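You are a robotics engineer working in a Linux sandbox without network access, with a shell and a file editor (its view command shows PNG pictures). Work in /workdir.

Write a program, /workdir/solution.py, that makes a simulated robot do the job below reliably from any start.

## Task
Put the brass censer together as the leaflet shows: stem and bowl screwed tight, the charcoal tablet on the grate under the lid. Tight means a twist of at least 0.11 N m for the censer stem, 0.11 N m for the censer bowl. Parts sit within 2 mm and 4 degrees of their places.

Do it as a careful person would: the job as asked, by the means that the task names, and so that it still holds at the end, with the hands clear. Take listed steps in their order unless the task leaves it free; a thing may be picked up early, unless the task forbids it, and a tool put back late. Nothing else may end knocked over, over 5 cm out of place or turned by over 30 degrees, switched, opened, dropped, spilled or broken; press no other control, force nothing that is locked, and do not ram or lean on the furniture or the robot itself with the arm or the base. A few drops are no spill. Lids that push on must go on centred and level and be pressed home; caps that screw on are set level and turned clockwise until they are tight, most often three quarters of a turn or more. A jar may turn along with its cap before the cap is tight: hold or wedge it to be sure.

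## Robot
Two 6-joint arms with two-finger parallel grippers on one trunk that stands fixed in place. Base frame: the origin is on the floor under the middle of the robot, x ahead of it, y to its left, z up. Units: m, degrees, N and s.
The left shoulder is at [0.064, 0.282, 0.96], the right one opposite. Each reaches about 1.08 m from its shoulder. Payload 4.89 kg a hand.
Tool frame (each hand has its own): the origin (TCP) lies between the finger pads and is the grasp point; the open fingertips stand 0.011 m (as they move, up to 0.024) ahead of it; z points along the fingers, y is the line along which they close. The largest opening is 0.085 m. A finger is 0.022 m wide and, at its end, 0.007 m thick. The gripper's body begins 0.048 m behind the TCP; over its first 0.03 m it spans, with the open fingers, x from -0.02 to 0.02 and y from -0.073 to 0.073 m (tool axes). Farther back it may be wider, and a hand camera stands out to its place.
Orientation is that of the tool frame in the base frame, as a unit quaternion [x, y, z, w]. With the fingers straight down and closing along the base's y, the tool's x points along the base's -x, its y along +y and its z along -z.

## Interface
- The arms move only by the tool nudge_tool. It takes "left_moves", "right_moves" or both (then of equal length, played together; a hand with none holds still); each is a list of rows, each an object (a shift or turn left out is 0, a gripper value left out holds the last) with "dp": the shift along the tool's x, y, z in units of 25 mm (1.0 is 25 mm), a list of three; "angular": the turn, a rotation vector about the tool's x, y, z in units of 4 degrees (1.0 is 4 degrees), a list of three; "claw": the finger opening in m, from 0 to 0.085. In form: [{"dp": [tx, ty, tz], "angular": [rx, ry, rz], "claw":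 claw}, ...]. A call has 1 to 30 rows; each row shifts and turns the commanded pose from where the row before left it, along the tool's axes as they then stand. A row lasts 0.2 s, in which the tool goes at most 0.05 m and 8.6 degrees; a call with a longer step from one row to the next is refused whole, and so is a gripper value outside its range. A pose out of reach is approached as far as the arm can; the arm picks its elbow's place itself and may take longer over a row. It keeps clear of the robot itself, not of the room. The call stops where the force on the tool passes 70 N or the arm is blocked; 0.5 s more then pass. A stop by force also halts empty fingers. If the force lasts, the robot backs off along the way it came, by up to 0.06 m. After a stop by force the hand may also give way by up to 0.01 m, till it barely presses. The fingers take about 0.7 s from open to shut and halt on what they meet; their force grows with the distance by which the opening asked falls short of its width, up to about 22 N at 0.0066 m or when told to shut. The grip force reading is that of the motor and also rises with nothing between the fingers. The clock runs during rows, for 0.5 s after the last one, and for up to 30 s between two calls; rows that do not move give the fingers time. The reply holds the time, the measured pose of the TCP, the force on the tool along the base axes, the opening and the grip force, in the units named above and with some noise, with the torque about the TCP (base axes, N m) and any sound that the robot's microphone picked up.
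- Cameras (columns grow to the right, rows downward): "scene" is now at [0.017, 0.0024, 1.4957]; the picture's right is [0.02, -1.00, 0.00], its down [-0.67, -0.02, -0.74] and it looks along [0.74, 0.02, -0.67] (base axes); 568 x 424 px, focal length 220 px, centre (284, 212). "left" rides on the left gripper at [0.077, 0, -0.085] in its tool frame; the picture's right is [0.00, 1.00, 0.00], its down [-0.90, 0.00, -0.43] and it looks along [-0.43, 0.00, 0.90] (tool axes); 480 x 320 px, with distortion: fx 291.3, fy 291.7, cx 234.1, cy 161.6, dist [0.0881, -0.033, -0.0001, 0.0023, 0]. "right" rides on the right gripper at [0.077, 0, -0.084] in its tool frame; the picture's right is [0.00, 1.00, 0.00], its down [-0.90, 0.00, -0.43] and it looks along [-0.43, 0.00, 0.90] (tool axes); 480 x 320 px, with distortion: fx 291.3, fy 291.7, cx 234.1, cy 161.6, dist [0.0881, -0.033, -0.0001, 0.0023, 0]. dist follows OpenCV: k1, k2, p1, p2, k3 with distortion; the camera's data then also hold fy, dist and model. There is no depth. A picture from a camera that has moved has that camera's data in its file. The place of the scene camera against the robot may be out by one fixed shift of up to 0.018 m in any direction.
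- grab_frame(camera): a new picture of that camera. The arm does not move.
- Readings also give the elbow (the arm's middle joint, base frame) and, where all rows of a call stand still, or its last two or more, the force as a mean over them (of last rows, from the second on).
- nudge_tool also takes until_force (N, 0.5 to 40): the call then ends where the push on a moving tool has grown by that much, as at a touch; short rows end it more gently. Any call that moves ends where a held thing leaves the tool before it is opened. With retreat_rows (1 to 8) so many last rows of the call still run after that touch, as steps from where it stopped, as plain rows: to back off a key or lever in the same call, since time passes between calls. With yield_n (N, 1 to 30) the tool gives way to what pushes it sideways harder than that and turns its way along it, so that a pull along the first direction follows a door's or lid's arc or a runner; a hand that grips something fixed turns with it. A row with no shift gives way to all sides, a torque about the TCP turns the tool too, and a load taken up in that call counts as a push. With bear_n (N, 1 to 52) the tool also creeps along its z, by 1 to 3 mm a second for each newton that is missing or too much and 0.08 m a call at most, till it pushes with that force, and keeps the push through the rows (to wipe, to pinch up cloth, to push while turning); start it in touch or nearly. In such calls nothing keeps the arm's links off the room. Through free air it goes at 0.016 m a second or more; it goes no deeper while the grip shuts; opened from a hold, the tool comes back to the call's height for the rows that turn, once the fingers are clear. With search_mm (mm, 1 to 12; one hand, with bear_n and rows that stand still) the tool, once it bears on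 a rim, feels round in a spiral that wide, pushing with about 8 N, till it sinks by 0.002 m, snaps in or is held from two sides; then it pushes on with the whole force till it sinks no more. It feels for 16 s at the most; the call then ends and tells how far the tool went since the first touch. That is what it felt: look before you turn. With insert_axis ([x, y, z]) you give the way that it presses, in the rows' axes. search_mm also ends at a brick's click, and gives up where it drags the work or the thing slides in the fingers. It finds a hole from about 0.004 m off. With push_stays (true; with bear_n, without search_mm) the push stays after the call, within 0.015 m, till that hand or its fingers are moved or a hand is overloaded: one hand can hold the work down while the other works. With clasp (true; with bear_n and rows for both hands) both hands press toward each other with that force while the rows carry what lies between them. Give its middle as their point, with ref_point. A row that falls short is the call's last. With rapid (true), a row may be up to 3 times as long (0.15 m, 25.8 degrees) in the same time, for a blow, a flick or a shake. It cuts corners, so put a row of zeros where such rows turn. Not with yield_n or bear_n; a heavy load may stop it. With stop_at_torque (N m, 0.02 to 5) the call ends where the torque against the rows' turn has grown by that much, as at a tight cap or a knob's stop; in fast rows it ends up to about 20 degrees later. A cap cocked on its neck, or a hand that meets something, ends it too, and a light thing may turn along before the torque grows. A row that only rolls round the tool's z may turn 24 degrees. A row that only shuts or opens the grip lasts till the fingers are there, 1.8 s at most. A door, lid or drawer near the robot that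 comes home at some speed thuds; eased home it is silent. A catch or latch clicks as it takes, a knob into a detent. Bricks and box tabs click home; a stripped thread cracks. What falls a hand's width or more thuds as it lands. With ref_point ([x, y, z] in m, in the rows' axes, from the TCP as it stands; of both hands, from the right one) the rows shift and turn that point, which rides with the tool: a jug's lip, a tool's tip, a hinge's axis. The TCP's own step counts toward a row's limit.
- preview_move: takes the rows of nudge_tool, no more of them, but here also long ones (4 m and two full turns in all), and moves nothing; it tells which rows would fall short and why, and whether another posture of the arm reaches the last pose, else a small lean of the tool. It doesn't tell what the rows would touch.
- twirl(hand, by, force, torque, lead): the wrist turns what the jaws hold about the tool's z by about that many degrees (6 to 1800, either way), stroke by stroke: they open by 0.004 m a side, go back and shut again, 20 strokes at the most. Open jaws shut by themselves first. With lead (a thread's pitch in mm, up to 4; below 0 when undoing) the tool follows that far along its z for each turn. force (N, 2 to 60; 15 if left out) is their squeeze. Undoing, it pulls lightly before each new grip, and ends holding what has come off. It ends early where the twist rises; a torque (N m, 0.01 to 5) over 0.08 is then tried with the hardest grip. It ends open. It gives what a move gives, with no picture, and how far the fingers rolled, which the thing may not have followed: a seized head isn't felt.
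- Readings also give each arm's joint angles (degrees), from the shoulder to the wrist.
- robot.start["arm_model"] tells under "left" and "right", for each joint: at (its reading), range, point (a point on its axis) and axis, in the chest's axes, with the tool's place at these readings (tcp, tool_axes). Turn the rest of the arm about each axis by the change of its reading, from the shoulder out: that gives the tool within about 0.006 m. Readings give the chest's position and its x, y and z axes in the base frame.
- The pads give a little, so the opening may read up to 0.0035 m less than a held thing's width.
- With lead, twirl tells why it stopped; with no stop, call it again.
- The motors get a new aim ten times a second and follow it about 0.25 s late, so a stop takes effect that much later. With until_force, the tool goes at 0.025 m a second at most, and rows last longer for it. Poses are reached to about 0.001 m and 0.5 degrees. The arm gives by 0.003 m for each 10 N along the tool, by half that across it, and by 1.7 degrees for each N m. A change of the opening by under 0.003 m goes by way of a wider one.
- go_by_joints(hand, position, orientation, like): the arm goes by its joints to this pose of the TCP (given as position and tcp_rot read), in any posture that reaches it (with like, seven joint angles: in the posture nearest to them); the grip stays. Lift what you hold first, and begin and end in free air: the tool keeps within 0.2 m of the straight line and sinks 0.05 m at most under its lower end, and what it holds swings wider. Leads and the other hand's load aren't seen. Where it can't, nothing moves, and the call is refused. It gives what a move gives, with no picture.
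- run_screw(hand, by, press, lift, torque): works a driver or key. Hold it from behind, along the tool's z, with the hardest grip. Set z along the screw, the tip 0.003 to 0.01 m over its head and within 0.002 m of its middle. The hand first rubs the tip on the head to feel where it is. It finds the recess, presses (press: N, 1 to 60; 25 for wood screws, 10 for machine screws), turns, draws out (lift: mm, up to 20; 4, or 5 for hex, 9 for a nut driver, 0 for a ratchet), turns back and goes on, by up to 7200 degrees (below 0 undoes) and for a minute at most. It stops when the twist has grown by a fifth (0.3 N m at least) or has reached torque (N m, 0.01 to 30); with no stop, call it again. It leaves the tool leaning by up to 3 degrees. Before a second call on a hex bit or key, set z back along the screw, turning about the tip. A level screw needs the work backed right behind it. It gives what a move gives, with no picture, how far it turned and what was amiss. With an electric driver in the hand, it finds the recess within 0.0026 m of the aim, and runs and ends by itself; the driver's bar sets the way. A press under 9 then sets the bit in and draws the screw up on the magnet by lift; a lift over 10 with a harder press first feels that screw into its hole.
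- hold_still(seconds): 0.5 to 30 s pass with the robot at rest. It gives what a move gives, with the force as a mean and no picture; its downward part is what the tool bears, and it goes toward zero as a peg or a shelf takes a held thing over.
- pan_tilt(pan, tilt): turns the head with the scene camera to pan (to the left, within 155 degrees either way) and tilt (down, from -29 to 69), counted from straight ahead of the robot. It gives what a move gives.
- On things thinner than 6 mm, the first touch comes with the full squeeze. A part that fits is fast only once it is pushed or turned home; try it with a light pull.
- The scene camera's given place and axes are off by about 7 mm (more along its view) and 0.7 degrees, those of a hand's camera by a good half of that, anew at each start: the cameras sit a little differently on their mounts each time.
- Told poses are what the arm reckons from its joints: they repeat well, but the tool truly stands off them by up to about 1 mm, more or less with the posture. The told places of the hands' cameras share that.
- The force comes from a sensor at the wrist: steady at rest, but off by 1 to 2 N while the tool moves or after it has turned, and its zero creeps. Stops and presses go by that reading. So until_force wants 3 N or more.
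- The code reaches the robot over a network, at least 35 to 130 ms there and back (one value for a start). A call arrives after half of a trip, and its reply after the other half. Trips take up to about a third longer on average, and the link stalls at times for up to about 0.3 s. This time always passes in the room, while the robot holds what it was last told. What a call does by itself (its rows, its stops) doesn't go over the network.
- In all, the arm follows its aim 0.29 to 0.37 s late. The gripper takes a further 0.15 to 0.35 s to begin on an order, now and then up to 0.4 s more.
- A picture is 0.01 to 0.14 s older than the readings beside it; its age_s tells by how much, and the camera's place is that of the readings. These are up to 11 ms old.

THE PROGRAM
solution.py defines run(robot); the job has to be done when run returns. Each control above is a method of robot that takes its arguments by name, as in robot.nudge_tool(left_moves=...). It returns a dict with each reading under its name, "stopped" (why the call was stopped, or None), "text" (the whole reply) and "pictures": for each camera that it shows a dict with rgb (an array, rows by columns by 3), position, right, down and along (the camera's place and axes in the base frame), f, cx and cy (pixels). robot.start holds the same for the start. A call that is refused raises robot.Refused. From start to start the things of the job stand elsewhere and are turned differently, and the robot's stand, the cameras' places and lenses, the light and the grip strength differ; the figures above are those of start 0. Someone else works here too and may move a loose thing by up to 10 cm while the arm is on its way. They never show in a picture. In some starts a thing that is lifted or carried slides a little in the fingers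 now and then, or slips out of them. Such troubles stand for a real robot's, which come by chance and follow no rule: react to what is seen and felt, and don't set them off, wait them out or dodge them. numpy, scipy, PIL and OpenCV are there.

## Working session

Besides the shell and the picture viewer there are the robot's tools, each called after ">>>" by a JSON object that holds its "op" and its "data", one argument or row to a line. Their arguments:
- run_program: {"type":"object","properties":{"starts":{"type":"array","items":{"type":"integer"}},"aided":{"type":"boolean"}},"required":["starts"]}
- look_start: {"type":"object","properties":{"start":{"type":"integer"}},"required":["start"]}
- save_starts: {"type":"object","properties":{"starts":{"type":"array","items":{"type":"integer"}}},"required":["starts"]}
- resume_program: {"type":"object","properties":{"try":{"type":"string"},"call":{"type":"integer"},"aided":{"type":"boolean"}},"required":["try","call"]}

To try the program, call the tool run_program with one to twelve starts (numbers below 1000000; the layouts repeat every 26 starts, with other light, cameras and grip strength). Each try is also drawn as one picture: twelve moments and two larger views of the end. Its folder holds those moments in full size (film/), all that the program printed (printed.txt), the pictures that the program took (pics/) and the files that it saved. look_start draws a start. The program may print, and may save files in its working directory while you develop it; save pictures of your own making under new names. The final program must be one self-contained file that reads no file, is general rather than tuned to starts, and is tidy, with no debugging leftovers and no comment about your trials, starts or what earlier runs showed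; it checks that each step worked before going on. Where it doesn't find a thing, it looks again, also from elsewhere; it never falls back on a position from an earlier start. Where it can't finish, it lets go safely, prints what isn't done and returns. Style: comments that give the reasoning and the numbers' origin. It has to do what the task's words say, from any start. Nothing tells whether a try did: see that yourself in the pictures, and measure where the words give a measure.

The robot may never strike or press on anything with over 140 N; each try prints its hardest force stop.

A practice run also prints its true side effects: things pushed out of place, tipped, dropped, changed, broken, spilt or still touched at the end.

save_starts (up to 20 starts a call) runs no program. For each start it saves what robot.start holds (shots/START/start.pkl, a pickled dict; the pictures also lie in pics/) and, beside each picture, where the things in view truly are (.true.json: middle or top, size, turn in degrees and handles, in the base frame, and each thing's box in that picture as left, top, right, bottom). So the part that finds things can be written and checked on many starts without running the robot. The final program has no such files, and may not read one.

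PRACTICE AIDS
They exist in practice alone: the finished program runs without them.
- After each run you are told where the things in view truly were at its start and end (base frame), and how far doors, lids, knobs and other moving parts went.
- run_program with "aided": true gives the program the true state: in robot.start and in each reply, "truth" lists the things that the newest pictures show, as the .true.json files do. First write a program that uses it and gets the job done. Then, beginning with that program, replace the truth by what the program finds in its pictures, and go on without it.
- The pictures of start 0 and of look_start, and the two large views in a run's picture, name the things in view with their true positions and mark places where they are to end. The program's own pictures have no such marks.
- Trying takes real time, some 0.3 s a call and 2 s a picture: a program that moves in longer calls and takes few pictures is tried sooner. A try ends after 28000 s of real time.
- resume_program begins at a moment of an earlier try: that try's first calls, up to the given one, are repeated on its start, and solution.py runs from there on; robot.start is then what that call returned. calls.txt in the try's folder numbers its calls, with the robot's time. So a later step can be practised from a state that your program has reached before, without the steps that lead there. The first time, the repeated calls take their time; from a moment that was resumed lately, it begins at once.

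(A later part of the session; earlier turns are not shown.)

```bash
            if part in self.loose and apart(self.loose[part].base, known.base) < 0.012:
                body = self.loose[part] = view.fit(self.loose[part], stiff=0.3)[0]
                # From so near, a standing part's size gives the table's height to 1 mm.
                if not body.lean and abs(body.base[2] - self.table.height) < 0.008:
                    self.table.height = body.base[2]
                return body
        raise Trouble('is not where it was seen')

    def grip(self, arm, body):
        """From above the body: lower the open fingers round it, centre them, shut and lift."""
        part, (_, yaw, tilt) = body.part, arm.pose()
        if arm.feel(grip_pose(body, yaw, tilt), 6, 0.005):
            raise Trouble('the fingers met something on the way down')
        near, share = arm.view().fit(body, stiff=3)
        if share > 0.45 and apart(near.base, body.base) < 0.005:
            body = near
        elif not body.lean:
            raise Trouble('is not between the fingers')
        arm.home_in(grip_pose(body, yaw, tilt)[0])
        if not arm.shut(part):
            raise Trouble('the fingers missed it')
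        del self.loose[part]
        tcp, tool = arm.measured()
        arm.load, arm.grasp = part, (body.base - tcp) @ tool * [1, 0, 1]    # the fingers centre it
        arm.cargo = (np.vstack([body.points[::10], body.base]) - tcp) @ tool
        arm.move(arm.pulled_in(*arm.shifted(UP * 0.02)), step=0.01)
        if not body.lean:
            self.check_load(arm)

    def pick(self, arm, part, tilts=TILTS):
        body = self.approach(arm, part, tilts)
        if body.lean:
            raise Trouble('has fallen over')
        self.grip(arm, body)

    def check_load(self, arm):
        """See that the part sits in the fingers as it was gripped; the fit repeats to 0.5 mm."""
        if not arm.grips(arm.load):
            raise Trouble('slipped out of the fingers')
        view = arm.view()
        expected = Body(arm.load, view.tcp + view.tool @ arm.grasp)
        body, share = view.fit(expected, stiff=10, reaches=(5, 2.5))
        if share < 0.45 or np.linalg.norm(body.base - expected.base) > 0.0012:
            raise Trouble('slid in the fingers')

    # ---- setting down

    def elbow_room(self, points, but=None):
        """Distance of these points from the nearest loose part."""
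        return np.min([apart(points, body.base) for part, body in self.loose.items()
                       if part is not but] + [np.ones(points.shape[:-1])], 0)

    def spare_place(self, arm, tilt, yaws=None):
        """A free place close by, where this arm can set its load and the worker take it upright."""
        cells = self.table.cells[::4, ::4].reshape(-1, 3)
        # A hand round a part takes up 0.07 to each side, round the censer it needs more.
        room = np.min([self.table.at(self.table.room, cells) - 0.08, apart(cells, self.site) - 0.16,
                       self.elbow_room(cells) - 0.12, 0.86 - apart(cells, self.worker.root)], 0)
        order = np.argsort(apart(cells, arm.tcp) - 20 * np.minimum(room, 0))
        for cell in cells[order][room[order] > -0.04]:
            if self.choose_grip(arm, Body(arm.load, cell), [tilt], yaws)[0] < abs(tilt) + 30:
                return cell
        raise Trouble('there is no free place for it')

    def set_down(self, arm, place=None, swing=0, yaws=None):
        """Carry the load to a place on the table, swinging it by so much, and put it down."""
        tilt = arm.pose()[2] + swing
        place = self.table.under(self.spare_place(arm, tilt, yaws) if place is None else place)
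        cost, yaw, _ = self.choose_grip(arm, Body(arm.load, place), [tilt], yaws)
        if cost == np.inf:
            raise Trouble(f'its place is out of the {arm.name} arm\'s reach')
        tool = tool_axes(yaw, tilt)
        lowest = (arm.cargo @ tool.T)[:, 2].min()
        self.travel(arm, (place - tool @ arm.grasp * LEVEL + (0.012 - lowest) * UP, yaw, tilt))
        self.put_down(arm)

    def put_down(self, arm):
        """Lower the load until the table bears it, let go and see how it stands."""
        points = np.vstack([hand_points(arm.read('opening'))]) @ arm.tool.T + arm.tcp
        arm.feel(arm.shifted(UP * (self.table.height - points[:, 2].min())), 4, 0.002)
        self.let_go(arm)
        self.look(arm)

    def let_go(self, arm):
        arm.claw(arm.load.gape())
        arm.load = None
        arm.move(arm.pulled_in(*hover_pose(arm.pose())), step=0.015)

    def fetch(self, part):
        """Move a part to where the worker can take it upright, clear of the site."""
        arm = self.worker if self.holding else self.handier(part)
        self.pick(arm, part)
        self.set_down(arm)

    # ---- after a slip

    def stand_up(self, part):
        """Set a part that has fallen over on its feet: grip it aslant and swing the hand over.

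        The hand swings from 45 degrees, camera down, to 68 the other way. What lean is then
        left the part loses by itself; the bowl takes two goes from upside down.
        """
        for _ in range(TRIES):
            if not self.find(part).lean:
                return
            self.unhold()
            arm = self.handier(part)
            body = self.approach(arm, part)
            if not body.lean:
                return
            swing = 113 if body.lean == 180 else min(body.lean, 100)
            down = min(swing / 2, 45)
            if body.lean == 180:
                across, ways = None, [self.choose_grip(arm, body, [down])]
            else:
                across = [body.heading + 180, body.heading]
                ways = [self.choose_grip(arm, body, [tilt], [yaw])
                        for yaw, tilt in zip(across, (down, down - swing))]
            cost, yaw, tilt = min(ways)
            cramped = cost > abs(tilt) + 50
            if cramped:     # first lay it in the open, across the arm, where the hand can tilt
                cost, yaw, tilt = self.choose_grip(arm, body, (0, 15, -15, 30, -30), across)
            if cost == np.inf:
                raise Trouble('lies out of reach')
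            self.travel(arm, hover_pose(grip_pose(body, yaw, tilt)), part.gape())
            self.grip(arm, body)
            if cramped:
                self.set_down(arm, yaws=arm.heading(arm.tcp) + np.array([90, -90]))
            else:
                self.set_down(arm, swing=-swing * np.sign(tilt))
        raise Trouble('does not stand up')

    def free_hands(self):
        """Put down what a hand still carries, and lift the hands off the work."""
        for arm in self.arms:
            part = arm.load
            if part:
                self.dropped.add(part)
            if part and arm.grips(part):
                below = arm.tcp + arm.tool @ arm.grasp
                if min(gaps(below * LEVEL, self.obstacles()).min(initial=1),
                       self.table.at(self.table.room, below)) < part.radius + 0.005:
                    # It may have slid down as far as the pads are long.
                    arm.cargo = np.vstack([arm.cargo, arm.cargo - 0.03 * UP @ arm.tool])
                    self.set_down(arm)
                else:
                    self.put_down(arm)
            elif part:
                self.let_go(arm)
                self.look(arm)
            elif arm.tcp[2] < self.table.height + 0.16 and not (self.holding and arm is self.holder):
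                arm.claw(min(arm.read('opening') + 0.01, OPEN))
                arm.move(arm.pulled_in(*hover_pose(arm.pose())), step=0.015)

    # ---- holding the foot

    def hold_pose(self, site, back=0.0, up=0.0):
        """The holder's pose: pads 2.5 mm over the table, their tips just past the foot's middle.

        A tilt of 70 is flat enough to leave the worker room, and steep enough to clear the table.
        """
        yaw = -10 * self.holder.side
        return self.table.under(site, 0.0195 + up) + (0.008 + back) * tool_axes(yaw, 0)[:, 0], yaw, 70

    def hold(self):
        """The holder comes in from the front and shuts on the foot; the worker watches."""
        holder, top = self.holder, self.built[-1]
        self.travel(holder, self.hold_pose(self.site, 0.075, 0.13), OPEN)
        self.holding = True
        if holder.feel(self.hold_pose(self.site, 0.06, 0.004), 8, 0.005):
            raise Trouble('the holder met something on its way')
        self.site = self.sight(top, [0])
        if holder.feel(self.hold_pose(self.site), 8, 0.005):
            raise Trouble('the holder met something on its way')
        if not holder.shut(FOOT):
            raise Trouble('the holder missed it')
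        self.site = self.sight(top)

    def unhold(self):
        if self.holding:
            self.holder.claw(OPEN)
            self.holder.move(self.hold_pose(self.site, 0.06, 0.004), step=0.01)
            self.park(self.worker)
            self.holder.move(self.hold_pose(self.site, 0.09, 0.13), step=0.02)
            self.holding = False

    def sight(self, part, yaws=(90, -90)):
        """A point on the axis of the censer's top part, as the worker sees it from above.

        From opposite sides, errors in the part's height and the camera's mount cancel.
        """
        worker, seat = self.worker, self.seat(part)
        found = []
        for yaw in sorted(yaws, key=lambda yaw: abs(yaw - worker.pose()[1])):
            self.travel(worker, hover_pose(grip_pose(seat, yaw, 0)), 0.06)
            view = worker.view()
            # Between the holder's black fingers the dark foot has no outline.
            body, share = view.stud(seat) if part is FOOT else view.fit(seat)
            if share < 0.45:
                raise Trouble(f'the {part.name} is not to be seen on the censer')
            found.append(body.base)
        return np.mean(found, 0)


def gaps(points, cylinders):
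    """Distance of each point from each upright cylinder, below 0 inside it."""
    points = points[..., None, :]
    return np.maximum(apart(points, cylinders) - cylinders[:, 2], points[..., 2] - cylinders[:, 3])


def grip_pose(body, yaw, tilt):
    """The pose that has the pads' lowest corner at body.low, on the body's diameter."""
    sin, cos = abs(np.sin(np.radians(tilt))), np.cos(np.radians(tilt))
    tip = fingertip(2 * body.part.radius)
    back = max(tip * sin - 0.011 * cos, 0) * np.sign(tilt) * tool_axes(yaw, 0)[:, 0]
    return body.base + back + UP * (body.low + tip * cos + 0.011 * sin), yaw, tilt


def hover_pose(pose, share=1.0):
    """Above the pose, and behind it if it is tilted, so that the part stays in sight."""
    along = tool_axes(*pose[1:])[:, 2]
    return pose[0] + share * HOVER * (UP - along * LEVEL), *pose[1:]


E
cat > ../src/e_job.py <<'E'
# --------------------------------------------------------------------------------- the job

STROKE = 135        # three of the stem's eight flutes, so that each grip on it is alike
TWIST = 0.18        # N m: well over the 0.11 asked, as the sensor is good to about 0.02


class Job(Bench):
    turned = 0      # how far the newest part has been screwed

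    def assemble(self):
        self.survey()
        self.share_work()
        self.insist(self.found_censer, FOOT)
        for part in PARTS[1:]:
            self.insist(self.add, part)
            self.insist(self.screw_tight if part in SCREWED else self.centre, part)

    def insist(self, step, part):
        """Do a step; if it fails, get the hands free and try again."""
        for attempt in range(TRIES):
            try:
                if attempt:
                    self.free_hands()
                return step(part)
            except Trouble as trouble:
                print(f'{part.name}: {trouble}')
        raise Trouble(f'gave up on the {part.name}')

    # ---- arranging the table

    def share_work(self):
        """Make the arm that reaches the parts best the worker, and bring it the others."""
        bodies = [self.insist(self.find, part) for part in PARTS]
        self.worker, self.holder = sorted(self.arms, key=lambda arm: sum(
            min(self.choose_grip(arm, body)[0], 60) for body in bodies[1:]))
        self.site = self.choose_site()
        for part in PARTS[1:]:
            self.insist(self.lay_ready, part)

    def lay_ready(self, part):
        self.stand_up(part)
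        body = self.find(part)
        if apart(body.base, self.site) < 0.125 or self.handier(part) is self.holder \
                and self.choose_grip(self.worker, body)[0] > 35:
            self.fetch(part)

    def choose_site(self):
        """A place 0.07 behind the front edge: the holder's camera hangs 0.1 behind the foot."""
        sites = [self.table.under((self.table.front(y) + 0.07, y))
                 for y in np.arange(-0.25, 0.26, 0.01)]
        sites = [site for site in sites if apart(site, self.worker.root) < 0.87
                 and self.table.at(self.table.room, site + [0.04, 0, 0]) > 0.085
                 and self.table.at(self.table.from_clutter, site) > 0.12
                 and self.holder.reaches(*self.hold_pose(site))]
        if not sites:
            raise Trouble('no place to build that both hands reach')
        return max(sites, key=lambda site: min(self.elbow_room(site, FOOT), 0.17)
                   - 0.05 * abs(site[1] - 0.05 * self.worker.side))

    def found_censer(self, foot):
        """Stand the foot on the site and have the holder grip it."""
        self.unhold()
        self.built = []
        if apart(self.find(foot).base, self.site) > 0.006:
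            arm = self.handier(foot)
            self.site = self.choose_site()
            self.pick(arm, foot, [tilt for tilt in TILTS
                                  if self.choose_grip(arm, self.seat(foot), [tilt])[0] < np.inf])
            self.set_down(arm, self.site)
        if apart(self.find(foot).base, self.site) > 0.01:
            raise Trouble('is not where it was set down')
        self.site = self.loose.pop(foot).base
        self.built = [foot]
        self.hold()

    # ---- building

    def add(self, part):
        """Take the next part to the censer and set it on."""
        worker = self.worker
        self.stand_up(part)
        cost, _, tilt = self.choose_grip(worker, self.find(part))
        if cost > tilt + 50 or not self.holder.grips(FOOT):     # the holder may be in the way
            self.unhold()
        if cost > tilt + 50 or tilt and part in SCREWED:        # screwing needs an upright hand
            self.fetch(part)
        if not self.holding:
            self.hold()
        self.pick(worker, part, [0] if part in SCREWED else TILTS)
        seat, tilt = self.seat(part), worker.pose()[2]
        yaw = self.stroke_pose(part)[1] if part in SCREWED else self.choose_grip(worker, seat, [tilt])[1]
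        top = self.seat(self.built[-1]).base + self.built[-1].height * UP
        self.travel(worker, (top + 0.015 * UP - tool_axes(yaw, tilt) @ worker.grasp, yaw, tilt))
        self.check_load(worker)
        if part in SCREWED:
            self.set_on_stud(part, top)
        # Caught on a rim, a part would stand 3 mm (tablet) or 6 mm too high.
        elif self.lower(top, top[2] - seat.base[2]) < 0.0022:
            self.let_go(worker)
        else:
            raise Trouble('does not go down to its seat')
        self.built.append(part)

    def lower(self, target, depth):
        """Lead the load's base through the target and on by that depth, until it bears.

        Returns how far it stays short. At 5 mm/s the arm's lag adds only 3 N to the touch.
        """
        worker = self.worker
        _, yaw, tilt = worker.pose()
        tcp = target - worker.tool @ worker.grasp
        if not worker.feel((tcp + 0.003 * UP, yaw, tilt), 5, 0.004):
            worker.home_in(tcp, 0.0005)
            worker.feel(worker.shifted(-UP * (depth + 0.009)), 5, 0.001)
        if not worker.grips(worker.load):
            raise Trouble('slipped out of the fingers')
        return worker.read('position')[2] - tcp[2] + depth

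    def centre(self, part):
        """See that a laid part is on the axis; if not, two squeezes crosswise bring it there."""
        worker = self.worker
        at = self.sight(part)
        if apart(at, self.site) > 0.0012:
            for yaw in (45, -45):
                pose = grip_pose(self.seat(part), yaw, 0)
                if worker.feel(pose, 6, 0.005, part.gape()):
                    raise Trouble('lies in the way of the fingers')
                worker.home_in(pose[0], 0.0005)
                worker.shut(part)
                worker.claw(part.gape())
            at = self.sight(part)
        if apart(at, self.site) > 0.0015:
            raise Trouble('sits off centre')
        if part is GRATE:       # it has 0.5 mm of play, which the parts on it share half way
            self.site = (self.site + at) / 2

    # ---- screwing

    def set_on_stud(self, part, top):
        """Find the stud with the part's bore, and give it a first stroke so that it stays."""
        # The bore takes the stud from 0.8 mm off, and the thread begins 3.5 mm down.
        for aside in [0, 0, *circle(0.0009, 0, 6), *circle(0.0018, 0, 10)]:
            if self.lower(top + aside, 0.0035) < 0.0019:
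                self.turned = 0
                self.stroke(part)
                self.worker.load = None
                return
        raise Trouble('does not go onto its stud')

    def stroke_pose(self, part):
        """Where a stroke begins, so that the fingers stay off the holder's side throughout."""
        return grip_pose(self.seat(part), self.holder.pose()[1] + STROKE / 2, 0)

    def stroke(self, part):
        """Turn clockwise, pressing with about 5 N (2 N a mm), and open; tells if it met the seat.

        The thread is four turns long. Over its last 45 degrees the twist rises to 0.2 N m, and
        then it ends hard, so the last 90 degrees go slowly enough to stop in time.
        """
        worker = self.worker
        tcp, first, _ = worker.shifted(-0.0022 * UP)
        fast = np.clip(4 * 360 - 90 - self.turned, 0, STROKE)
        met = worker.send(worker.rows([(tcp, first, 0), (tcp, first - fast, 0)], swing=15),
                          stop_at_torque=0.2)
        if not met and fast < STROKE - 5:
            met = worker.send(worker.rows([(tcp, first - STROKE, 0)], swing=4.6),
                              stop_at_torque=0.06)
        self.turned += first - worker.pose()[1]
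        worker.send(worker.rows([worker.shifted(0.002 * UP * (not met))])
                    + [{'claw': part.gape(0.0055)}])
        return bool(met)

    def screw_tight(self, part):
        """Turn the part down its stud, stroke by stroke, and tighten it."""
        worker, pose = self.worker, self.stroke_pose(part)
        met = False
        while self.turned < 6 * 360:
            worker.move((pose[0], worker.pose()[1], 0), pose, step=0.01, swing=20)
            worker.home_in(pose[0], 0.001)
            if not worker.shut(part):
                raise Trouble('came off its stud')
            if not met:
                met = self.stroke(part)
            elif self.tighten(part) > TWIST - 0.035:
                self.site = self.sight(part)
                return
            else:
                met = False
        raise Trouble('its thread does not take')

    def tighten(self, part):
        """Turn on in small steps up to TWIST, then open; returns the twist that it bore.

        The sensor's zero drifts with the wrist's roll, so it is read before and after.
        """
        worker = self.worker
        readings = [worker.read('wrist_torque')[2]]
        while readings[-1] - readings[0] < TWIST and len(readings) < 50:
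            tcp, yaw, _ = worker.pose()
            worker.send(worker.rows([(tcp, yaw - 1, 0)]) + [{}])
            readings.append(worker.read('wrist_torque')[2])
        worker.claw(part.gape(0.0055))
        self.turned += len(readings)
        return max(readings) - worker.read('wrist_torque')[2]

    def finish(self):
        self.unhold()
        for arm in self.arms:
            self.park(arm)


def run(robot):
    job = Job(robot)
    try:
        job.assemble()
        print('The censer is together.')
    except (Trouble, robot.Refused) as trouble:
        missing = ', '.join(part.name for part in PARTS if part not in job.built)
        print(f'Stopped: {trouble}. Not fitted: {missing}.')
    job.finish()
E
mv ../src/d_job.py ../src/d_bench.py
sed -i "s#^H,A,V,J,D=.*#H,A,V,B,J,D=['/workdir/'+x for x in('src/a_head.py','src/b_arm.py','src/c_view.py','src/d_bench.py','src/e_job.py','dev/dbg.py')]#" ed.py
python - <<'E'
from ed import *
sub(D,"    if isinstance(x,View):","    if isinstance(x,Body): return x.part.name+_f(x.base)+(' L%d H%d'%(x.lean,x.heading) if x.lean else '')\n    if isinstance(x,View):")
between(D,"def fit(self,part","View.fit=fit","""def fit(self,body,*a,**k):
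    r=_fit(self,body,*a,**k); who=sys._getframe(1).f_code.co_name
    if who not in('sightings','<listcomp>','survey'): _log('  fit',who,self,body,'d',r[0].base-body.base,r[1])
    return r
_look=Bench.look
def look(self,arm):
    o=dict(self.loose); v=_look(self,arm)
    _log('  look',v,[b for p,b in self.loose.items() if p not in o or apart(b.base,o[p].base)>.006 or b.lean!=o[p].lean],['-'+p.name for p in o if p not in self.loose]); return v
Bench.look=look
""")
sub(D,"import pickle,","import sys, pickle,")
sub(D,"'free_hands','stand_up','centre')","'free_hands','put_down','centre','grip')")
sub(D,"'choose_site','grip','sight'","'choose_site','sight'")
sub(D,"_log('>>',name,*a)","_log('>>',name,*a,k or '')")
sub(B,"np.vstack([hand_points(arm.read('opening'))]) @","hand_points(arm.read('opening')) @")
E
grep -h 'lower' ../runs/021_*/log.txt | grep -v '0\.0035 ' | awk 'NF>9{printf "%s:%.1f ", $8, $NF*1000}'; echo
cat > v10.py <<'E'
from rv import *
import time,sys
for s in sys.argv[1:]:
    D=views(f'021_start{s}'); V=[]
    for x in D[:6]:
        x['mount']=next(y['mount'] for y in D[6:]+[x] if y['hand']==x['hand']); V.append(mk(x))
    h=.75; t=time.time()
    for _ in range(2):
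        S_=[v.sightings(h) for v in V]; L=[v.fit(b,.01)[0].base[2] for v,se in zip(V,S_) for p,b in se.items() if p.radius>.02]; h=np.median(L)
    sp=[]
    for v,se in zip(V,S_):
        if GRATE in se:
            rings=np.array([circle(r,.017) for r in(.009,.012,.015)]); l=sample(v.light,v.project(se[GRATE].base+rings)); sp.append(np.mean(abs(l-ndimage.median_filter(l,(1,31),mode='wrap'))))
    print(s,round(h*1e3,1),len(L),round(time.time()-t,1),np.array(sp)*100)
E
python v10.py 0 1 2 5 7 13 15
```

```text
0.0057:-0.0 0.003:-0.1 0.018:0.2 0.0057:-0.1 0.003:-0.2 0.018:0.1 0.0057:0.5 0.003:0.1 0.018:0.3 0.0057:-0.1 0.003:-0.3 0.018:0.1 0.0057:0.2 0.003:0.1 0.018:0.4 0.0057:0.3 0.003:-0.3 0.018:0.0 0.0057:0.2 0.003:-0.0 
0 740.9 11 3.1 [5.94 8.02]
1 736.5 11 2.5 [4.   6.45]
2 738.4 10 3.4 [2.36 3.29]
5 737.5 11 3.6 [2.26 2.79 5.2 ]
7 742.0 10 3.4 [6.29 4.35]
13 738.5 12 2.4 [3.26 3.42 6.66]
15 738.2 11 2.4 [2.93 2.52 5.13]
```

```bash
cd /workdir; ls; ls dev; wc -l src/*; cat src/a_head.py src/b_arm.py
```

```text
__pycache__
dev
pics
runs
shots
solution.py
src
start0
base0.py
base1.py
base2.py
build.sh
cal.pkl
cal2.pkl
data.py
dbg.py
e1.py
e10.py
e11.py
e12.py
e2.py
e3.py
e4.py
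e5.py
e6.py
e7.py
e8.py
e9.py
ed.py
ih.py
kin.py
lay.py
lg.sh
load.py
mont.py
p1.py
pp.py
rv.py
src_021
tools.py
v1.py
v10.py
v2.py
v3.py
v4.py
v5.py
v6.py
v6b.py
v7.py
v8.py
v9.py
  101 src/a_head.py
  176 src/b_arm.py
  272 src/c_view.py
  468 src/d_bench.py
  220 src/e_job.py
 1237 total
"""Put the brass censer together: foot, stem, bowl, grate, charcoal tablet, lid.

The foot turns on the table long before a thread is tight, so one hand (the holder) grips it
from the side while the other (the worker) builds on it from above. The holder's camera then
hangs lower than the table top, which is why the censer is built near the front edge.

All six parts are round. Each is found by its colour and measured by fitting the outline of
its profile to the edges in a hand camera's picture. Lengths are in m and angles in degrees,
unless a comment says otherwise.
"""
import itertools

import cv2
import numpy as np
from scipy import ndimage
from scipy.spatial.transform import Rotation

UP = np.array([0.0, 0.0, 1.0])
LEVEL = 1 - UP      # multiplied by this, a vector loses its upright part


class Trouble(Exception):
    """A step did not work."""


def unit(v):
    return v / np.linalg.norm(v, axis=-1, keepdims=True)


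def apart(a, b):
    """Level distance between points."""
    return np.linalg.norm(np.asarray(a)[..., :2] - np.asarray(b)[..., :2], axis=-1)


def turn(rotvec):
    return Rotation.from_rotvec(rotvec).as_matrix()


# ------------------------------------------------------------------------------- the parts

def circle(radius, height, count=180):
    a = np.linspace(0, 2 * np.pi, count, endpoint=False)
    return np.column_stack([radius * np.cos(a), radius * np.sin(a), np.full(count, height)])


class Part:
    """A round part. Lengths are given in mm, as measured on the parts, from their undersides.

    profile: (radius, height) of the circles that can form its outline
    height:  over all, with stud or knob
    low:     how far down the pads reach: over the widest band, yet clear of what is below
    seat:    height of its underside over the table in the finished censer
    leans:   how far its axis is from upright when it lies on another face of its profile
    """

    def __init__(self, name, colour, profile, height, low, seat, leans):
        self.name, self.colour, self.leans = name, colour, leans
        self.height, self.low, self.seat = height / 1000, low / 1000, seat / 1000
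        self.radius = max(r for r, _ in profile) / 1000
        self.points = np.concatenate([circle(r / 1000, z / 1000) for r, z in profile])

    def gape(self, spare=0.008):
        """An opening with little to spare on each side, for the neighbours' sake."""
        return 2 * (self.radius + spare)


FOOT = Part('foot', 'red', [(29.5, 0), (30, 12.5), (29.5, 13.3)], 25, 4.5, 0, [])
STEM = Part('stem', 'brass', [(12.1, 0), (12, 5), (11.6, 25.5), (10.6, 35.1), (2.5, 42.5)],
            42.5, 6, 17.7, [91])
BOWL = Part('bowl', 'brass', [(13.8, 0), (26.3, 18.1), (28, 21.1), (29.1, 36.3)],
            36, 20, 52.7, [56, 180])
GRATE = Part('grate', 'grey', [(28.3, 10.4), (29.3, 13.3), (25, 19.4)], 20, 7, 83, [180])
TABLET = Part('tablet', 'black', [(16.3, 0), (16.6, 14.4)], 15, 5.5, 100, [90])
LID = Part('lid', 'brass', [(28.6, 0), (29, 18.9), (22.3, 31.4), (8, 54.3)], 55, 8, 97, [121])
PARTS = [FOOT, STEM, BOWL, GRATE, TABLET, LID]      # in the leaflet's order
SCREWED = [STEM, BOWL]


class Body:
    """A part at rest, with its axis leaning from upright toward a heading.

    base lies level with its lowest point, under its waist: the middle of the gripped band.
    """

    def __init__(self, part, base, lean=0, heading=0):
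        self.part, self.base, self.lean, self.heading = part, base, lean, heading
        # The grate has the same outline both ways up.
        spin = Rotation.from_euler('ZY', [heading, lean * (part is not GRATE)], degrees=True)
        waist = (part.low + 0.18 * part.height) * UP
        points = spin.apply(part.points - waist)
        up = -points[:, 2].min() if lean and part is not GRATE else waist[2]
        self.points = base + points + up * UP
        self.middle = base + spin.apply(0.45 * part.height * UP - waist) + up * UP
        self.low = max(up - 0.012, 0.0035) if lean else part.low

    def cylinder(self):
        """The upright cylinder round it: x, y, radius and top."""
        top = max(self.points[:, 2].max(), self.base[2] + self.part.height * (not self.lean))
        return *self.base[:2], apart(self.points, self.base).max(), top


# -------------------------------------------------------------------------------- the arms

OPEN = 0.085


def tool_axes(yaw, tilt):
    """Fingers down, swung by tilt toward the heading yaw; they close level, across it."""
    return Rotation.from_euler('ZY', [yaw, 180 - tilt], degrees=True).as_matrix()


def fingertip(opening):
    """How far the tips stand ahead of the TCP: 0.011 to 0.024, swung on links of 0.057."""
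    return np.sqrt(0.057 ** 2 - ((opening - 0.0127) / 2) ** 2) - 0.0325


def finger_boxes(opening):
    """Pad, back and knuckle of each finger, as ranges along the tool's x, y and z."""
    tip = fingertip(opening)
    return [((-half, half), (side * opening / 2, side * (opening / 2 + thick)),
             (tip - 0.06, tip - back))
            for side in (1, -1)
            for half, thick, back in ((0.011, 0.0075, 0), (0.008, 0.015, 0.006),
                                      (0.014, 0.033, 0.031))]


def hand_points(opening):
    """Points that fill fingers, linkage, body, camera and wrist, in the tool frame."""
    wide = max(opening / 2 + 0.033, 0.064)
    boxes = finger_boxes(opening) + [
        ((-0.02, 0.02), (-wide, wide), (-0.085, -0.04)),
        ((-0.056, 0.038), (-0.038, 0.038), (-0.12, -0.085)),
        ((0.038, 0.099), (-0.045, 0.045), (-0.117, -0.085)),
        ((-0.05, 0.05), (-0.05, 0.05), (-0.3, -0.14))]
    return np.array([point for box in boxes for point in itertools.product(
        *(np.linspace(a, b, min(2 + int(abs(b - a) / 0.012), 7)) for a, b in box))])


class Arm:
    """One arm. Rows shift the commanded pose, so that is kept here as tcp and tool.

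    A pose is a tuple (place of the TCP, yaw, tilt).
    """

    def __init__(self, robot, name):
        self.robot, self.name, self.reply = robot, name, robot.start
        self.side = 1 if name == 'left' else -1
        self.root = np.array([0.06, 0.42 * self.side, 0.96])    # on its first, upright axis
        self.tcp, self.tool = self.measured()
        self.mount = None       # the camera's place and rotation vector, in the tool frame
        self.load = None        # the part in the fingers
        self.grasp = None       # its base, in the tool frame
        self.cargo = None       # points on it, in the tool frame

    def read(self, what):
        return np.array(self.reply[f'{self.name}_{what}'], float)

    def measured(self):
        return self.read('position'), Rotation.from_quat(self.read('tcp_rot')).as_matrix()

    def pose(self):
        """The commanded pose, with the yaw wound as far as the wrist really is."""
        joints = self.read('joint angles')
        yaw = np.degrees(np.arctan2(-self.tool[0, 1], self.tool[1, 1]))
        yaw += 360 * round((self.side * (joints[6] - joints[0]) - yaw) / 360)
        return self.tcp, yaw, np.degrees(np.arctan2(-self.tool[2, 0], -self.tool[2, 2]))

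    def heading(self, wrist):
        """Direction of the plane of the arm, from which the wrist stands 0.134 inward."""
        x, y, _ = wrist - self.root
        inward = np.arcsin(0.134 / max(np.hypot(x, y), 0.134))
        return np.degrees(np.arctan2(y, x) + self.side * inward)

    def reaches(self, tcp, yaw, tilt):
        """Whether the pose can be had elbow up, with some bend left and the wrist off its stops.

        The lengths are those of robot.start['arm_model'].
        """
        tool = tool_axes(yaw, tilt)
        wrist = tcp - 0.2418 * tool[:, 2]
        heading = self.heading(wrist)
        link = np.cross(tool[:, 2], tool_axes(heading, 0)[:, 1])
        roll = np.degrees(np.arccos(np.clip(-unit(link) @ tool[:, 0], -1, 1)))
        span = np.sum((wrist - 0.1 * unit(link) - self.root) ** 2) - 0.134 ** 2
        return (0.25 ** 2 < span < 0.811 ** 2 and np.linalg.norm(link) > 0.5
                and max(roll, abs(yaw - heading)) < 170)

    def pulled_in(self, tcp, yaw, tilt):
        """The pose, drawn toward the shoulder as far as it takes to reach it."""
        inward = unit((self.root - tcp) * LEVEL)
        for way in np.arange(0, 0.35, 0.005):
            if self.reaches(tcp + way * inward, yaw, tilt):
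                return tcp + way * inward, yaw, tilt
        return tcp, yaw, tilt

    def send(self, rows, **options):
        """Play rows; returns why they were cut short, or None."""
        for first in range(0, len(rows), 30):
            batch = rows[first:first + 30]
            self.reply = self.robot.nudge_tool(**{self.name + '_moves': batch}, **options)
            if self.reply['stopped']:
                self.tcp, self.tool = self.measured()
                return self.reply['stopped']
            for row in batch:
                self.tcp = self.tcp + self.tool @ row.get('dp', np.zeros(3)) * 0.025
                self.tool = self.tool @ turn(np.radians(row.get('angular', np.zeros(3))) * 4)
        return None

    def rows(self, poses, step=0.04, swing=8, opening=None):
        """Rows through the poses, none longer than step or turning by more than swing."""
        rows, tcp, tool = [], self.tcp, self.tool
        corners = [np.hstack(pose) for pose in [self.pose(), *poses]]
        for a, b in zip(corners, corners[1:]):
            count = max(np.linalg.norm((b - a)[:3]) / step, np.linalg.norm((b - a)[3:]) / swing)
            for stage in np.linspace(a, b, int(count - 1e-6) + 2)[1:]:
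                # The arm ignores shifts under 0.1 mm, so those are saved up.
                shift = (stage[:3] - tcp) * (np.linalg.norm(stage[:3] - tcp) > 0.00015)
                after = tool_axes(*stage[3:])
                spin = Rotation.from_matrix(tool.T @ after).as_rotvec(degrees=True)
                rows.append({'dp': (shift @ tool / 0.025).tolist(), 'angular': (spin / 4).tolist()})
                tcp, tool = tcp + shift, after
        if opening:
            rows[0]['claw'] = opening
        return rows

    def move(self, *poses, step=0.04, swing=8, opening=None):
        """Go through free air and come to rest."""
        stopped = self.send(self.rows(poses, step, swing, opening) + [{}])
        tcp, tool = self.measured()
        short = np.linalg.norm(tcp - self.tcp)
        if short > 0.002 and np.linalg.norm(self.read('wrist_force')) < 12:     # not just bent
            self.tcp, self.tool = tcp, tool
        if stopped or short > 0.01:
            raise Trouble(f'the {self.name} arm did not arrive: {stopped or "out of reach"}')

    def shifted(self, by):
        tcp, yaw, tilt = self.pose()
        return tcp + by, yaw, tilt

    def home_in(self, place, within=0.0007):
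        """Get the TCP straight over a place. The joints stick by up to 1 mm, so it takes repeats."""
        for _ in range(5):
            miss = (place - self.read('position')) * LEVEL
            if np.linalg.norm(miss) < within:
                return
            self.move(self.shifted(0.7 * miss))

    def feel(self, pose, force, step, opening=None):
        """Go toward the pose until a touch of that force; returns whether there was one."""
        start, way = self.tcp, pose[0] - self.tcp
        touched = self.send(self.rows([pose], step, 8, opening) + [{}], until_force=force)
        if touched:     # the commanded pose then lies on the line, as far along as the tool got
            self.tcp = start + way * ((self.tcp - start) @ way) / max(way @ way, 1e-9)
        return bool(touched)

    def claw(self, opening):
        self.send([{'claw': opening}])

    def grips(self, part):
        """Whether the opening is the part's width, give or take what the pads yield."""
        return abs(self.read('opening') - 2 * part.radius) < 0.004

    def shut(self, part):
        """Squeeze a part. 10 mm short of its width is full force; more would wedge a slipping lid."""
        self.claw(part.gape(-0.0055))
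        return self.grips(part)

    def view(self):
        picture = self.robot.grab_frame(camera=self.name)['pictures'][self.name]
        tcp, tool = self.measured()
        if self.mount is None:
            axes = np.column_stack([picture[k] for k in ('right', 'down', 'along')])
            self.mount = np.append((picture['position'] - tcp) @ tool,
                                   Rotation.from_matrix(tool.T @ axes).as_rotvec())
        return View(picture, tcp, tool, self.read('opening'), self.mount)
```

```bash
cd /workdir; cat src/c_view.py
```

```text
# ---------------------------------------------------------------------------------- seeing

NORMALS = circle(1, 0, 60)[:, :2]       # the directions in which an outline is probed


def ramp(x, zero, one):
    return np.clip((x - zero) / (one - zero), 0, 1).astype(np.float32)


def sample(image, pixels):
    pixels = pixels.astype(np.float32)
    values = cv2.remap(image, pixels.reshape(1, -1, 2), None, cv2.INTER_LINEAR)
    return values.reshape(pixels.shape[:-1] + image.shape[2:])


def peaks(response):
    """Column of each row's maximum, refined by a parabola through its neighbours."""
    i = np.clip(response.argmax(1), 1, response.shape[1] - 2)
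    a, b, c = (response[np.arange(len(i)), i + k] for k in (-1, 0, 1))
    return i + np.clip(0.5 * (a - c) / np.minimum(a - 2 * b + c, -1e-6), -1, 1)


def settle(misfit, x, scale, stiff):
    """Least squares by Gauss-Newton steps in which misfits beyond scale count ever less.

    stiff ties each unknown to zero, in units of misfit per unit of x.
    """
    for _ in range(5):
        r = misfit(x)
        slope = np.column_stack([(misfit(x + 0.01 * e) - r) / 0.01 for e in np.eye(len(x))])
        weighted = slope.T / (1 + (r / scale) ** 2)
        tie = np.square(stiff) + 1e-6
        x = x - np.linalg.solve(weighted @ slope + np.diag(tie), weighted @ r + tie * x)
    return x


class View:
    """A hand camera's picture, with the tool's pose and opening at that moment.

    The camera is placed by its mount on the tool, not by the picture's own data: those wander
    against the TCP by up to 1 mm with the arm's posture.
    """

    def __init__(self, picture, tcp, tool, opening, mount):
        self.tcp, self.tool, self.opening = tcp, tool, opening
        self.rgb = np.asarray(picture['rgb'], np.float32)
        self.lens = np.array([[picture['f'], 0, picture['cx']],
                              [0, picture.get('fy', picture['f']), picture['cy']], [0, 0, 1]])
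        self.distortion = np.array(picture.get('dist', np.zeros(5)), float)
        self.remount(mount)
        self.sort_colours()

    def aim(self, mount):
        self.eye, self.axes = self.tcp + self.tool @ mount[:3], self.tool @ turn(mount[3:])

    def remount(self, mount):
        """Set the camera's place and mark the pixels that the fingers leave clear."""
        self.aim(mount)
        clear = np.zeros(self.rgb.shape[:2], np.uint8)
        clear[1:-1, 1:-1] = 1
        for box in finger_boxes(self.opening):
            corners = np.array(list(itertools.product(*box)))
            clear[self.cover(self.tcp + corners @ self.tool.T)] = 0
        self.clear = cv2.erode(clear, np.ones((5, 5))).astype(np.float32)

    def sort_colours(self):
        """Rate each pixel from 0 to 1 for each material.

        Logarithms of colour ratios do not change in shadow, and taking off the table's own
        (the bright, mildly warm pixels) removes the colour cast. Red/green and green/blue
        are then about (0.15, 0.9) on brass, (0.2, -0.2) on the foot and (-0.15, -0.28) on
        anything grey; each ramp has its middle about half way there, for brass sooner, as
        its highlights are paler. Tablet and floor have less than half the table's brightness.
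        """
        log = np.log(cv2.GaussianBlur(self.rgb, (0, 0), 0.7) + 4)
        red, yellow, light = log[..., 0] - log[..., 1], log[..., 1] - log[..., 2], log.mean(2)
        warm = (self.rgb[..., 0] - self.rgb[..., 2]) * (yellow < 0.5) * (self.rgb.max(2) < 250)
        wood = warm >= 0.8 * np.percentile(warm, 93)
        red, yellow, self.light = (x - np.median(x[wood]) for x in (red, yellow, light))
        self.colours = {
            'brass': ramp(yellow, 0.1, 0.5),
            'red': ramp(red - 0.55 * yellow, 0.03, 0.15),
            'grey': ramp(-red - yellow, 0.08, 0.32),
            'black': ramp(-red - yellow, 0.03, 0.2) * ramp(-self.light, 0.4, 0.85)}
        self.wood = (sum(self.colours.values()) < 0.5).astype(np.float32)
        # The floor has nearly the wood's hue. By this sum it reads -0.6 at most.
        self.bare = self.wood * (self.light + 3 * np.minimum(yellow, 0) > -0.5)
        # Level brass may mirror a lamp and bleach out: it is then bright, and less red than wood.
        glare = ramp(-red, 0.04, 0.1) * ramp(self.light, -0.05, 0.15)
        # The shaded side of a dark part shows no hue at all.
        gloom = ramp(-self.light, 1.0, 1.4)
        self.extents = {colour: np.maximum(self.colours[colour], more) for colour, more in
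                        (('brass', glare), ('red', gloom), ('grey', 0), ('black', gloom))}
        # Edges are placed by a signal that mixes evenly in blurred pixels: hue times
        # brightness for the bright materials, darkness for the dark ones.
        bright = np.exp(self.light)
        self.signals = {'brass': np.maximum(yellow, 0.6 * glare) * bright,
                        'grey': (-red - yellow) * bright, 'red': -bright, 'black': -bright}

    def project(self, points):
        d = (points - self.eye) @ self.axes
        # Points far outside the picture stay outside: there the lens polynomial folds back.
        x, y = (np.clip(d[..., i] / np.maximum(d[..., 2], 1e-3), -1.3, 1.3) for i in (0, 1))
        k1, k2, p1, p2, k3 = self.distortion
        r2 = x * x + y * y
        gain = 1 + r2 * (k1 + r2 * (k2 + r2 * k3))
        u = x * gain + 2 * p1 * x * y + p2 * (r2 + 2 * x * x)
        v = y * gain + 2 * p2 * x * y + p1 * (r2 + 2 * y * y)
        return np.stack([u, v], -1) * self.lens.diagonal()[:2] + self.lens[:2, 2]

    def point_at(self, pixel, height):
        """Where the ray through a pixel has that height."""
        xy = cv2.undistortPoints(np.array([[pixel]], float), self.lens, self.distortion)
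        ray = self.axes @ np.append(xy, 1)
        return self.eye + ray * (height - self.eye[2]) / min(ray[2], -0.01)

    def cover(self, points):
        """The pixels inside the convex outline of these points."""
        hull = cv2.convexHull(np.round(self.project(points)).astype(np.int32))
        return cv2.fillConvexPoly(np.zeros(self.rgb.shape[:2], np.uint8), hull, 1) > 0

    def edges(self, pixels, colour, reach):
        """Along each normal, the sharpest edge within reach (px) at which the colour ends."""
        steps = np.arange(-reach - 2, reach + 2.1, 0.5)
        rays = pixels[:, None] + steps[:, None] * NORMALS[:, None]
        rating, signal = sample(self.extents[colour], rays), sample(self.signals[colour], rays)
        drop = np.maximum(rating[:, :-8] - rating[:, 8:], 0) * sample(self.clear, rays)[:, 4:-4]
        best = peaks(drop * (signal[:, 3:-5] - signal[:, 5:-3]))
        found = drop[np.arange(len(best)), np.round(best).astype(int)] > 0.3
        # Blur eats into a round outline, most on brass, whose rim mirrors the wood.
        eaten = 0.42 if colour == 'brass' else 0.1
        return pixels + (best / 2 - reach + eaten)[:, None] * NORMALS, found

    def fit(self, body, stiff=1.0, reaches=(12, 5, 2.5)):
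        """Shift and swivel a body from a guess until its outline lies on the picture's edges.

        stiff (px of misfit per mm) ties the height to the guess; the size in the picture
        decides the rest. Returns the body and the share of its outline in sight that has an
        edge within 1.5 px.
        """
        def moved(points, change):
            swivel = turn(np.radians(change[3]) * UP)
            return (points - body.base) @ swivel.T + body.base + change[:3] / 1000

        def misfit(change):
            return ((self.project(moved(rim, change)) - edge) * NORMALS).sum(1)[found]

        change = np.zeros(4)        # mm along x, y and z, and degrees of heading
        for reach in reaches:
            pixels = self.project(moved(body.points, change))
            outermost = (pixels @ NORMALS.T).argmax(0)
            rim = body.points[outermost]
            edge, found = self.edges(pixels[outermost], body.part.colour, reach)
            if found.mean() < 0.3:
                return body, 0.0
            change = settle(misfit, change, reach / 4, [0, 0, stiff, 0.1 if body.lean % 180 else 9])
        in_sight = (sample(self.clear, pixels[outermost]) > 0.5) | found
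        share = (abs(misfit(change)) < 1.5).sum() / in_sight.sum()
        return Body(body.part, moved(body.base, change), body.lean, body.heading + change[3]), share

    def stud(self, foot):
        """The foot, placed by its brass stud, and how near the patch comes to a stud's width.

        The stud has its middle 21.3 mm over the table and shows about 45 mm2, blur included.
        """
        middle = foot.base + 0.0213 * UP
        brass = self.extents['brass'] * self.cover(middle + circle(0.012, 0))
        if brass.max() < 0.5:
            return foot, 0.0
        width = np.sqrt(brass.sum() / 45e-6) * np.linalg.norm(middle - self.eye) / self.lens[0, 0]
        stud = self.point_at(ndimage.center_of_mass(ramp(brass, 0.3, 0.7))[::-1], middle[2])
        return Body(FOOT, foot.base + stud - middle), min(width, 1 / width)

    def likeness(self, body, share):
        """How well a fitted body explains the picture: near 1 if it is there, else far less."""
        part, inside = body.part, self.cover(body.points)
        core = ndimage.binary_erosion(inside, iterations=2)
        around = ndimage.binary_dilation(inside, iterations=8) & ~inside
        # The leaflet's drawings have paper round them, the real parts wood.
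        if sample(self.clear, self.project(body.points)).mean() < 0.95 or not core.any() \
                or self.colours[part.colour][core].mean() < 0.35 or self.wood[around].mean() < 0.3:
            return 0.0
        if part is LID and not body.lean:
            # From above, lid and bowl have one outline. The lid's ten holes give a ripple of
            # 0.05 or more round their ring, the bowl's reflections less than 0.03.
            light = sample(self.light, self.project(body.base + circle(0.021, 0.032)))
            return share + min(3 * (abs(np.fft.rfft(light)[10]) / len(light) - 0.035), 0.2)
        if part is GRATE:
            # Only its top shows holes. They speckle it by 0.1 or more, the grain by 0.03.
            rings = np.array([circle(r, 0.017) for r in (0.009, 0.012, 0.015)])
            light = sample(self.light, self.project(body.base + rings))
            speckle = np.mean(abs(light - ndimage.median_filter(light, (1, 31), mode='wrap')))
            return share - 0.02 * ((speckle > 0.04) == bool(body.lean))
        return share

    def guesses(self, level, parts, fallen):
        """Bodies that could be what makes the patches of their colour."""
        for colour in {part.colour for part in parts}:
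            patch = ndimage.binary_propagation(self.colours[colour] > 0.5,
                                               mask=self.extents[colour] > 0.4)
            patch = ndimage.binary_fill_holes(patch & (self.clear > 0))
            depth = cv2.GaussianBlur(ndimage.distance_transform_edt(patch), (0, 0), 1)
            middles = np.argwhere((depth > 2.5) & (depth == ndimage.maximum_filter(depth, 15)))
            for (row, column), part in itertools.product(middles, parts):
                middle = self.point_at((column, row), level + 0.45 * part.height)
                distance = np.linalg.norm(middle - self.eye)
                size = depth[row, column] * distance / self.lens[0, 0] / part.radius
                if part.colour != colour or distance > 0.65 or not 0.3 < size < 1.7:
                    continue
                for lean in [0] + part.leans * (part in fallen):
                    for heading in range(0, 360, 30) if lean % 180 else [0]:
                        inner = Body(part, np.zeros(3), lean, heading).middle
                        base = self.point_at((column, row), level + inner[2]) - inner
                        yield Body(part, base, lean, heading)

    def sightings(self, level, parts=PARTS, fallen=()):
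        """The parts in plain sight that stand at that level, or lie there if they may have fallen."""
        candidates = []
        for guess in self.guesses(level, parts, fallen):
            body, share = self.fit(guess)
            if share > 0.6:
                # A wrong shape often fits only at a wrong height.
                off = abs(body.base[2] - level) / np.linalg.norm(body.base - self.eye)
                candidates.append((self.likeness(body, share) - 4 * max(off - 0.02, 0), body))
        found, taken = {}, []
        for likeness, body in sorted(candidates, key=lambda c: -c[0]):
            if likeness > 0.65 and all(apart(body.middle, other.middle) > 0.8 * (
                    body.part.radius + other.part.radius) for other in taken):
                taken.append(body)
                found.setdefault(body.part, body)
        return found


def find_mount(views, told):
    """The camera's true place on its hand, from where the open fingers appear.

    They stand beside whatever is gripped, so this makes the camera exact just there. The
    mean of several pictures blurs the room and leaves the black pads sharp.
    """
    # The edges of a pad that show against the room, as (x, y, z) of their ends in mm: the tip's
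    # near and inner edge, the inner far side and the outer near side. Its corners are rounded.
    lines = np.array([[(9.7, 44.4, 8.6), (9.7, 48.9, 8.6)], [(7, 42.9, 10.6), (-7, 42.9, 10.6)],
                      [(-11.25, 42.9, 4.6), (-11.25, 42.9, -17.4)],
                      [(9.7, 50.1, 7.1), (9.7, 50.1, 3.6)]]) / 1000
    view = views[0]
    grey = np.mean([v.rgb.mean(2) for v in views], 0)
    points, outward = [], []
    for mirror, (start, end) in itertools.product(([1, 1, 1], [1, -1, 1]), lines):
        line = view.tcp + (np.linspace(start, end, 9) * mirror) @ view.tool.T
        first, last = view.project(line[[0, -1]])
        away = first - view.project(view.tcp + view.tool[:, 1] * mirror[1] * 0.046)
        along = unit(last - first)
        points += list(line)
        outward += [unit(away - (away @ along) * along)] * len(line)
    points, outward = np.array(points), np.array(outward)

    def misfit(error):
        view.aim(told + error / 1000)
        return ((view.project(points) - edge) * outward).sum(1)

    error = np.zeros(6)
    for reach in (30, 20, 10, 4, 3):
        view.aim(told + error / 1000)
        pixels = view.project(points)
        steps = np.arange(-reach - 1, reach + 1.1, 0.5)
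        level = sample(grey, pixels[:, None] + steps[:, None] * outward[:, None])
        edge = pixels + (peaks(level[:, 4:] - level[:, :-4]) / 2 - reach)[:, None] * outward
        # A turn and a shift look much alike here, so turns are tied to their usual 6 mrad.
        error = settle(misfit, error, reach / 3, np.repeat([0, reach / 18], 3))
    return told + error / 1000 if np.percentile(abs(misfit(error)), 80) < 0.7 else None
```

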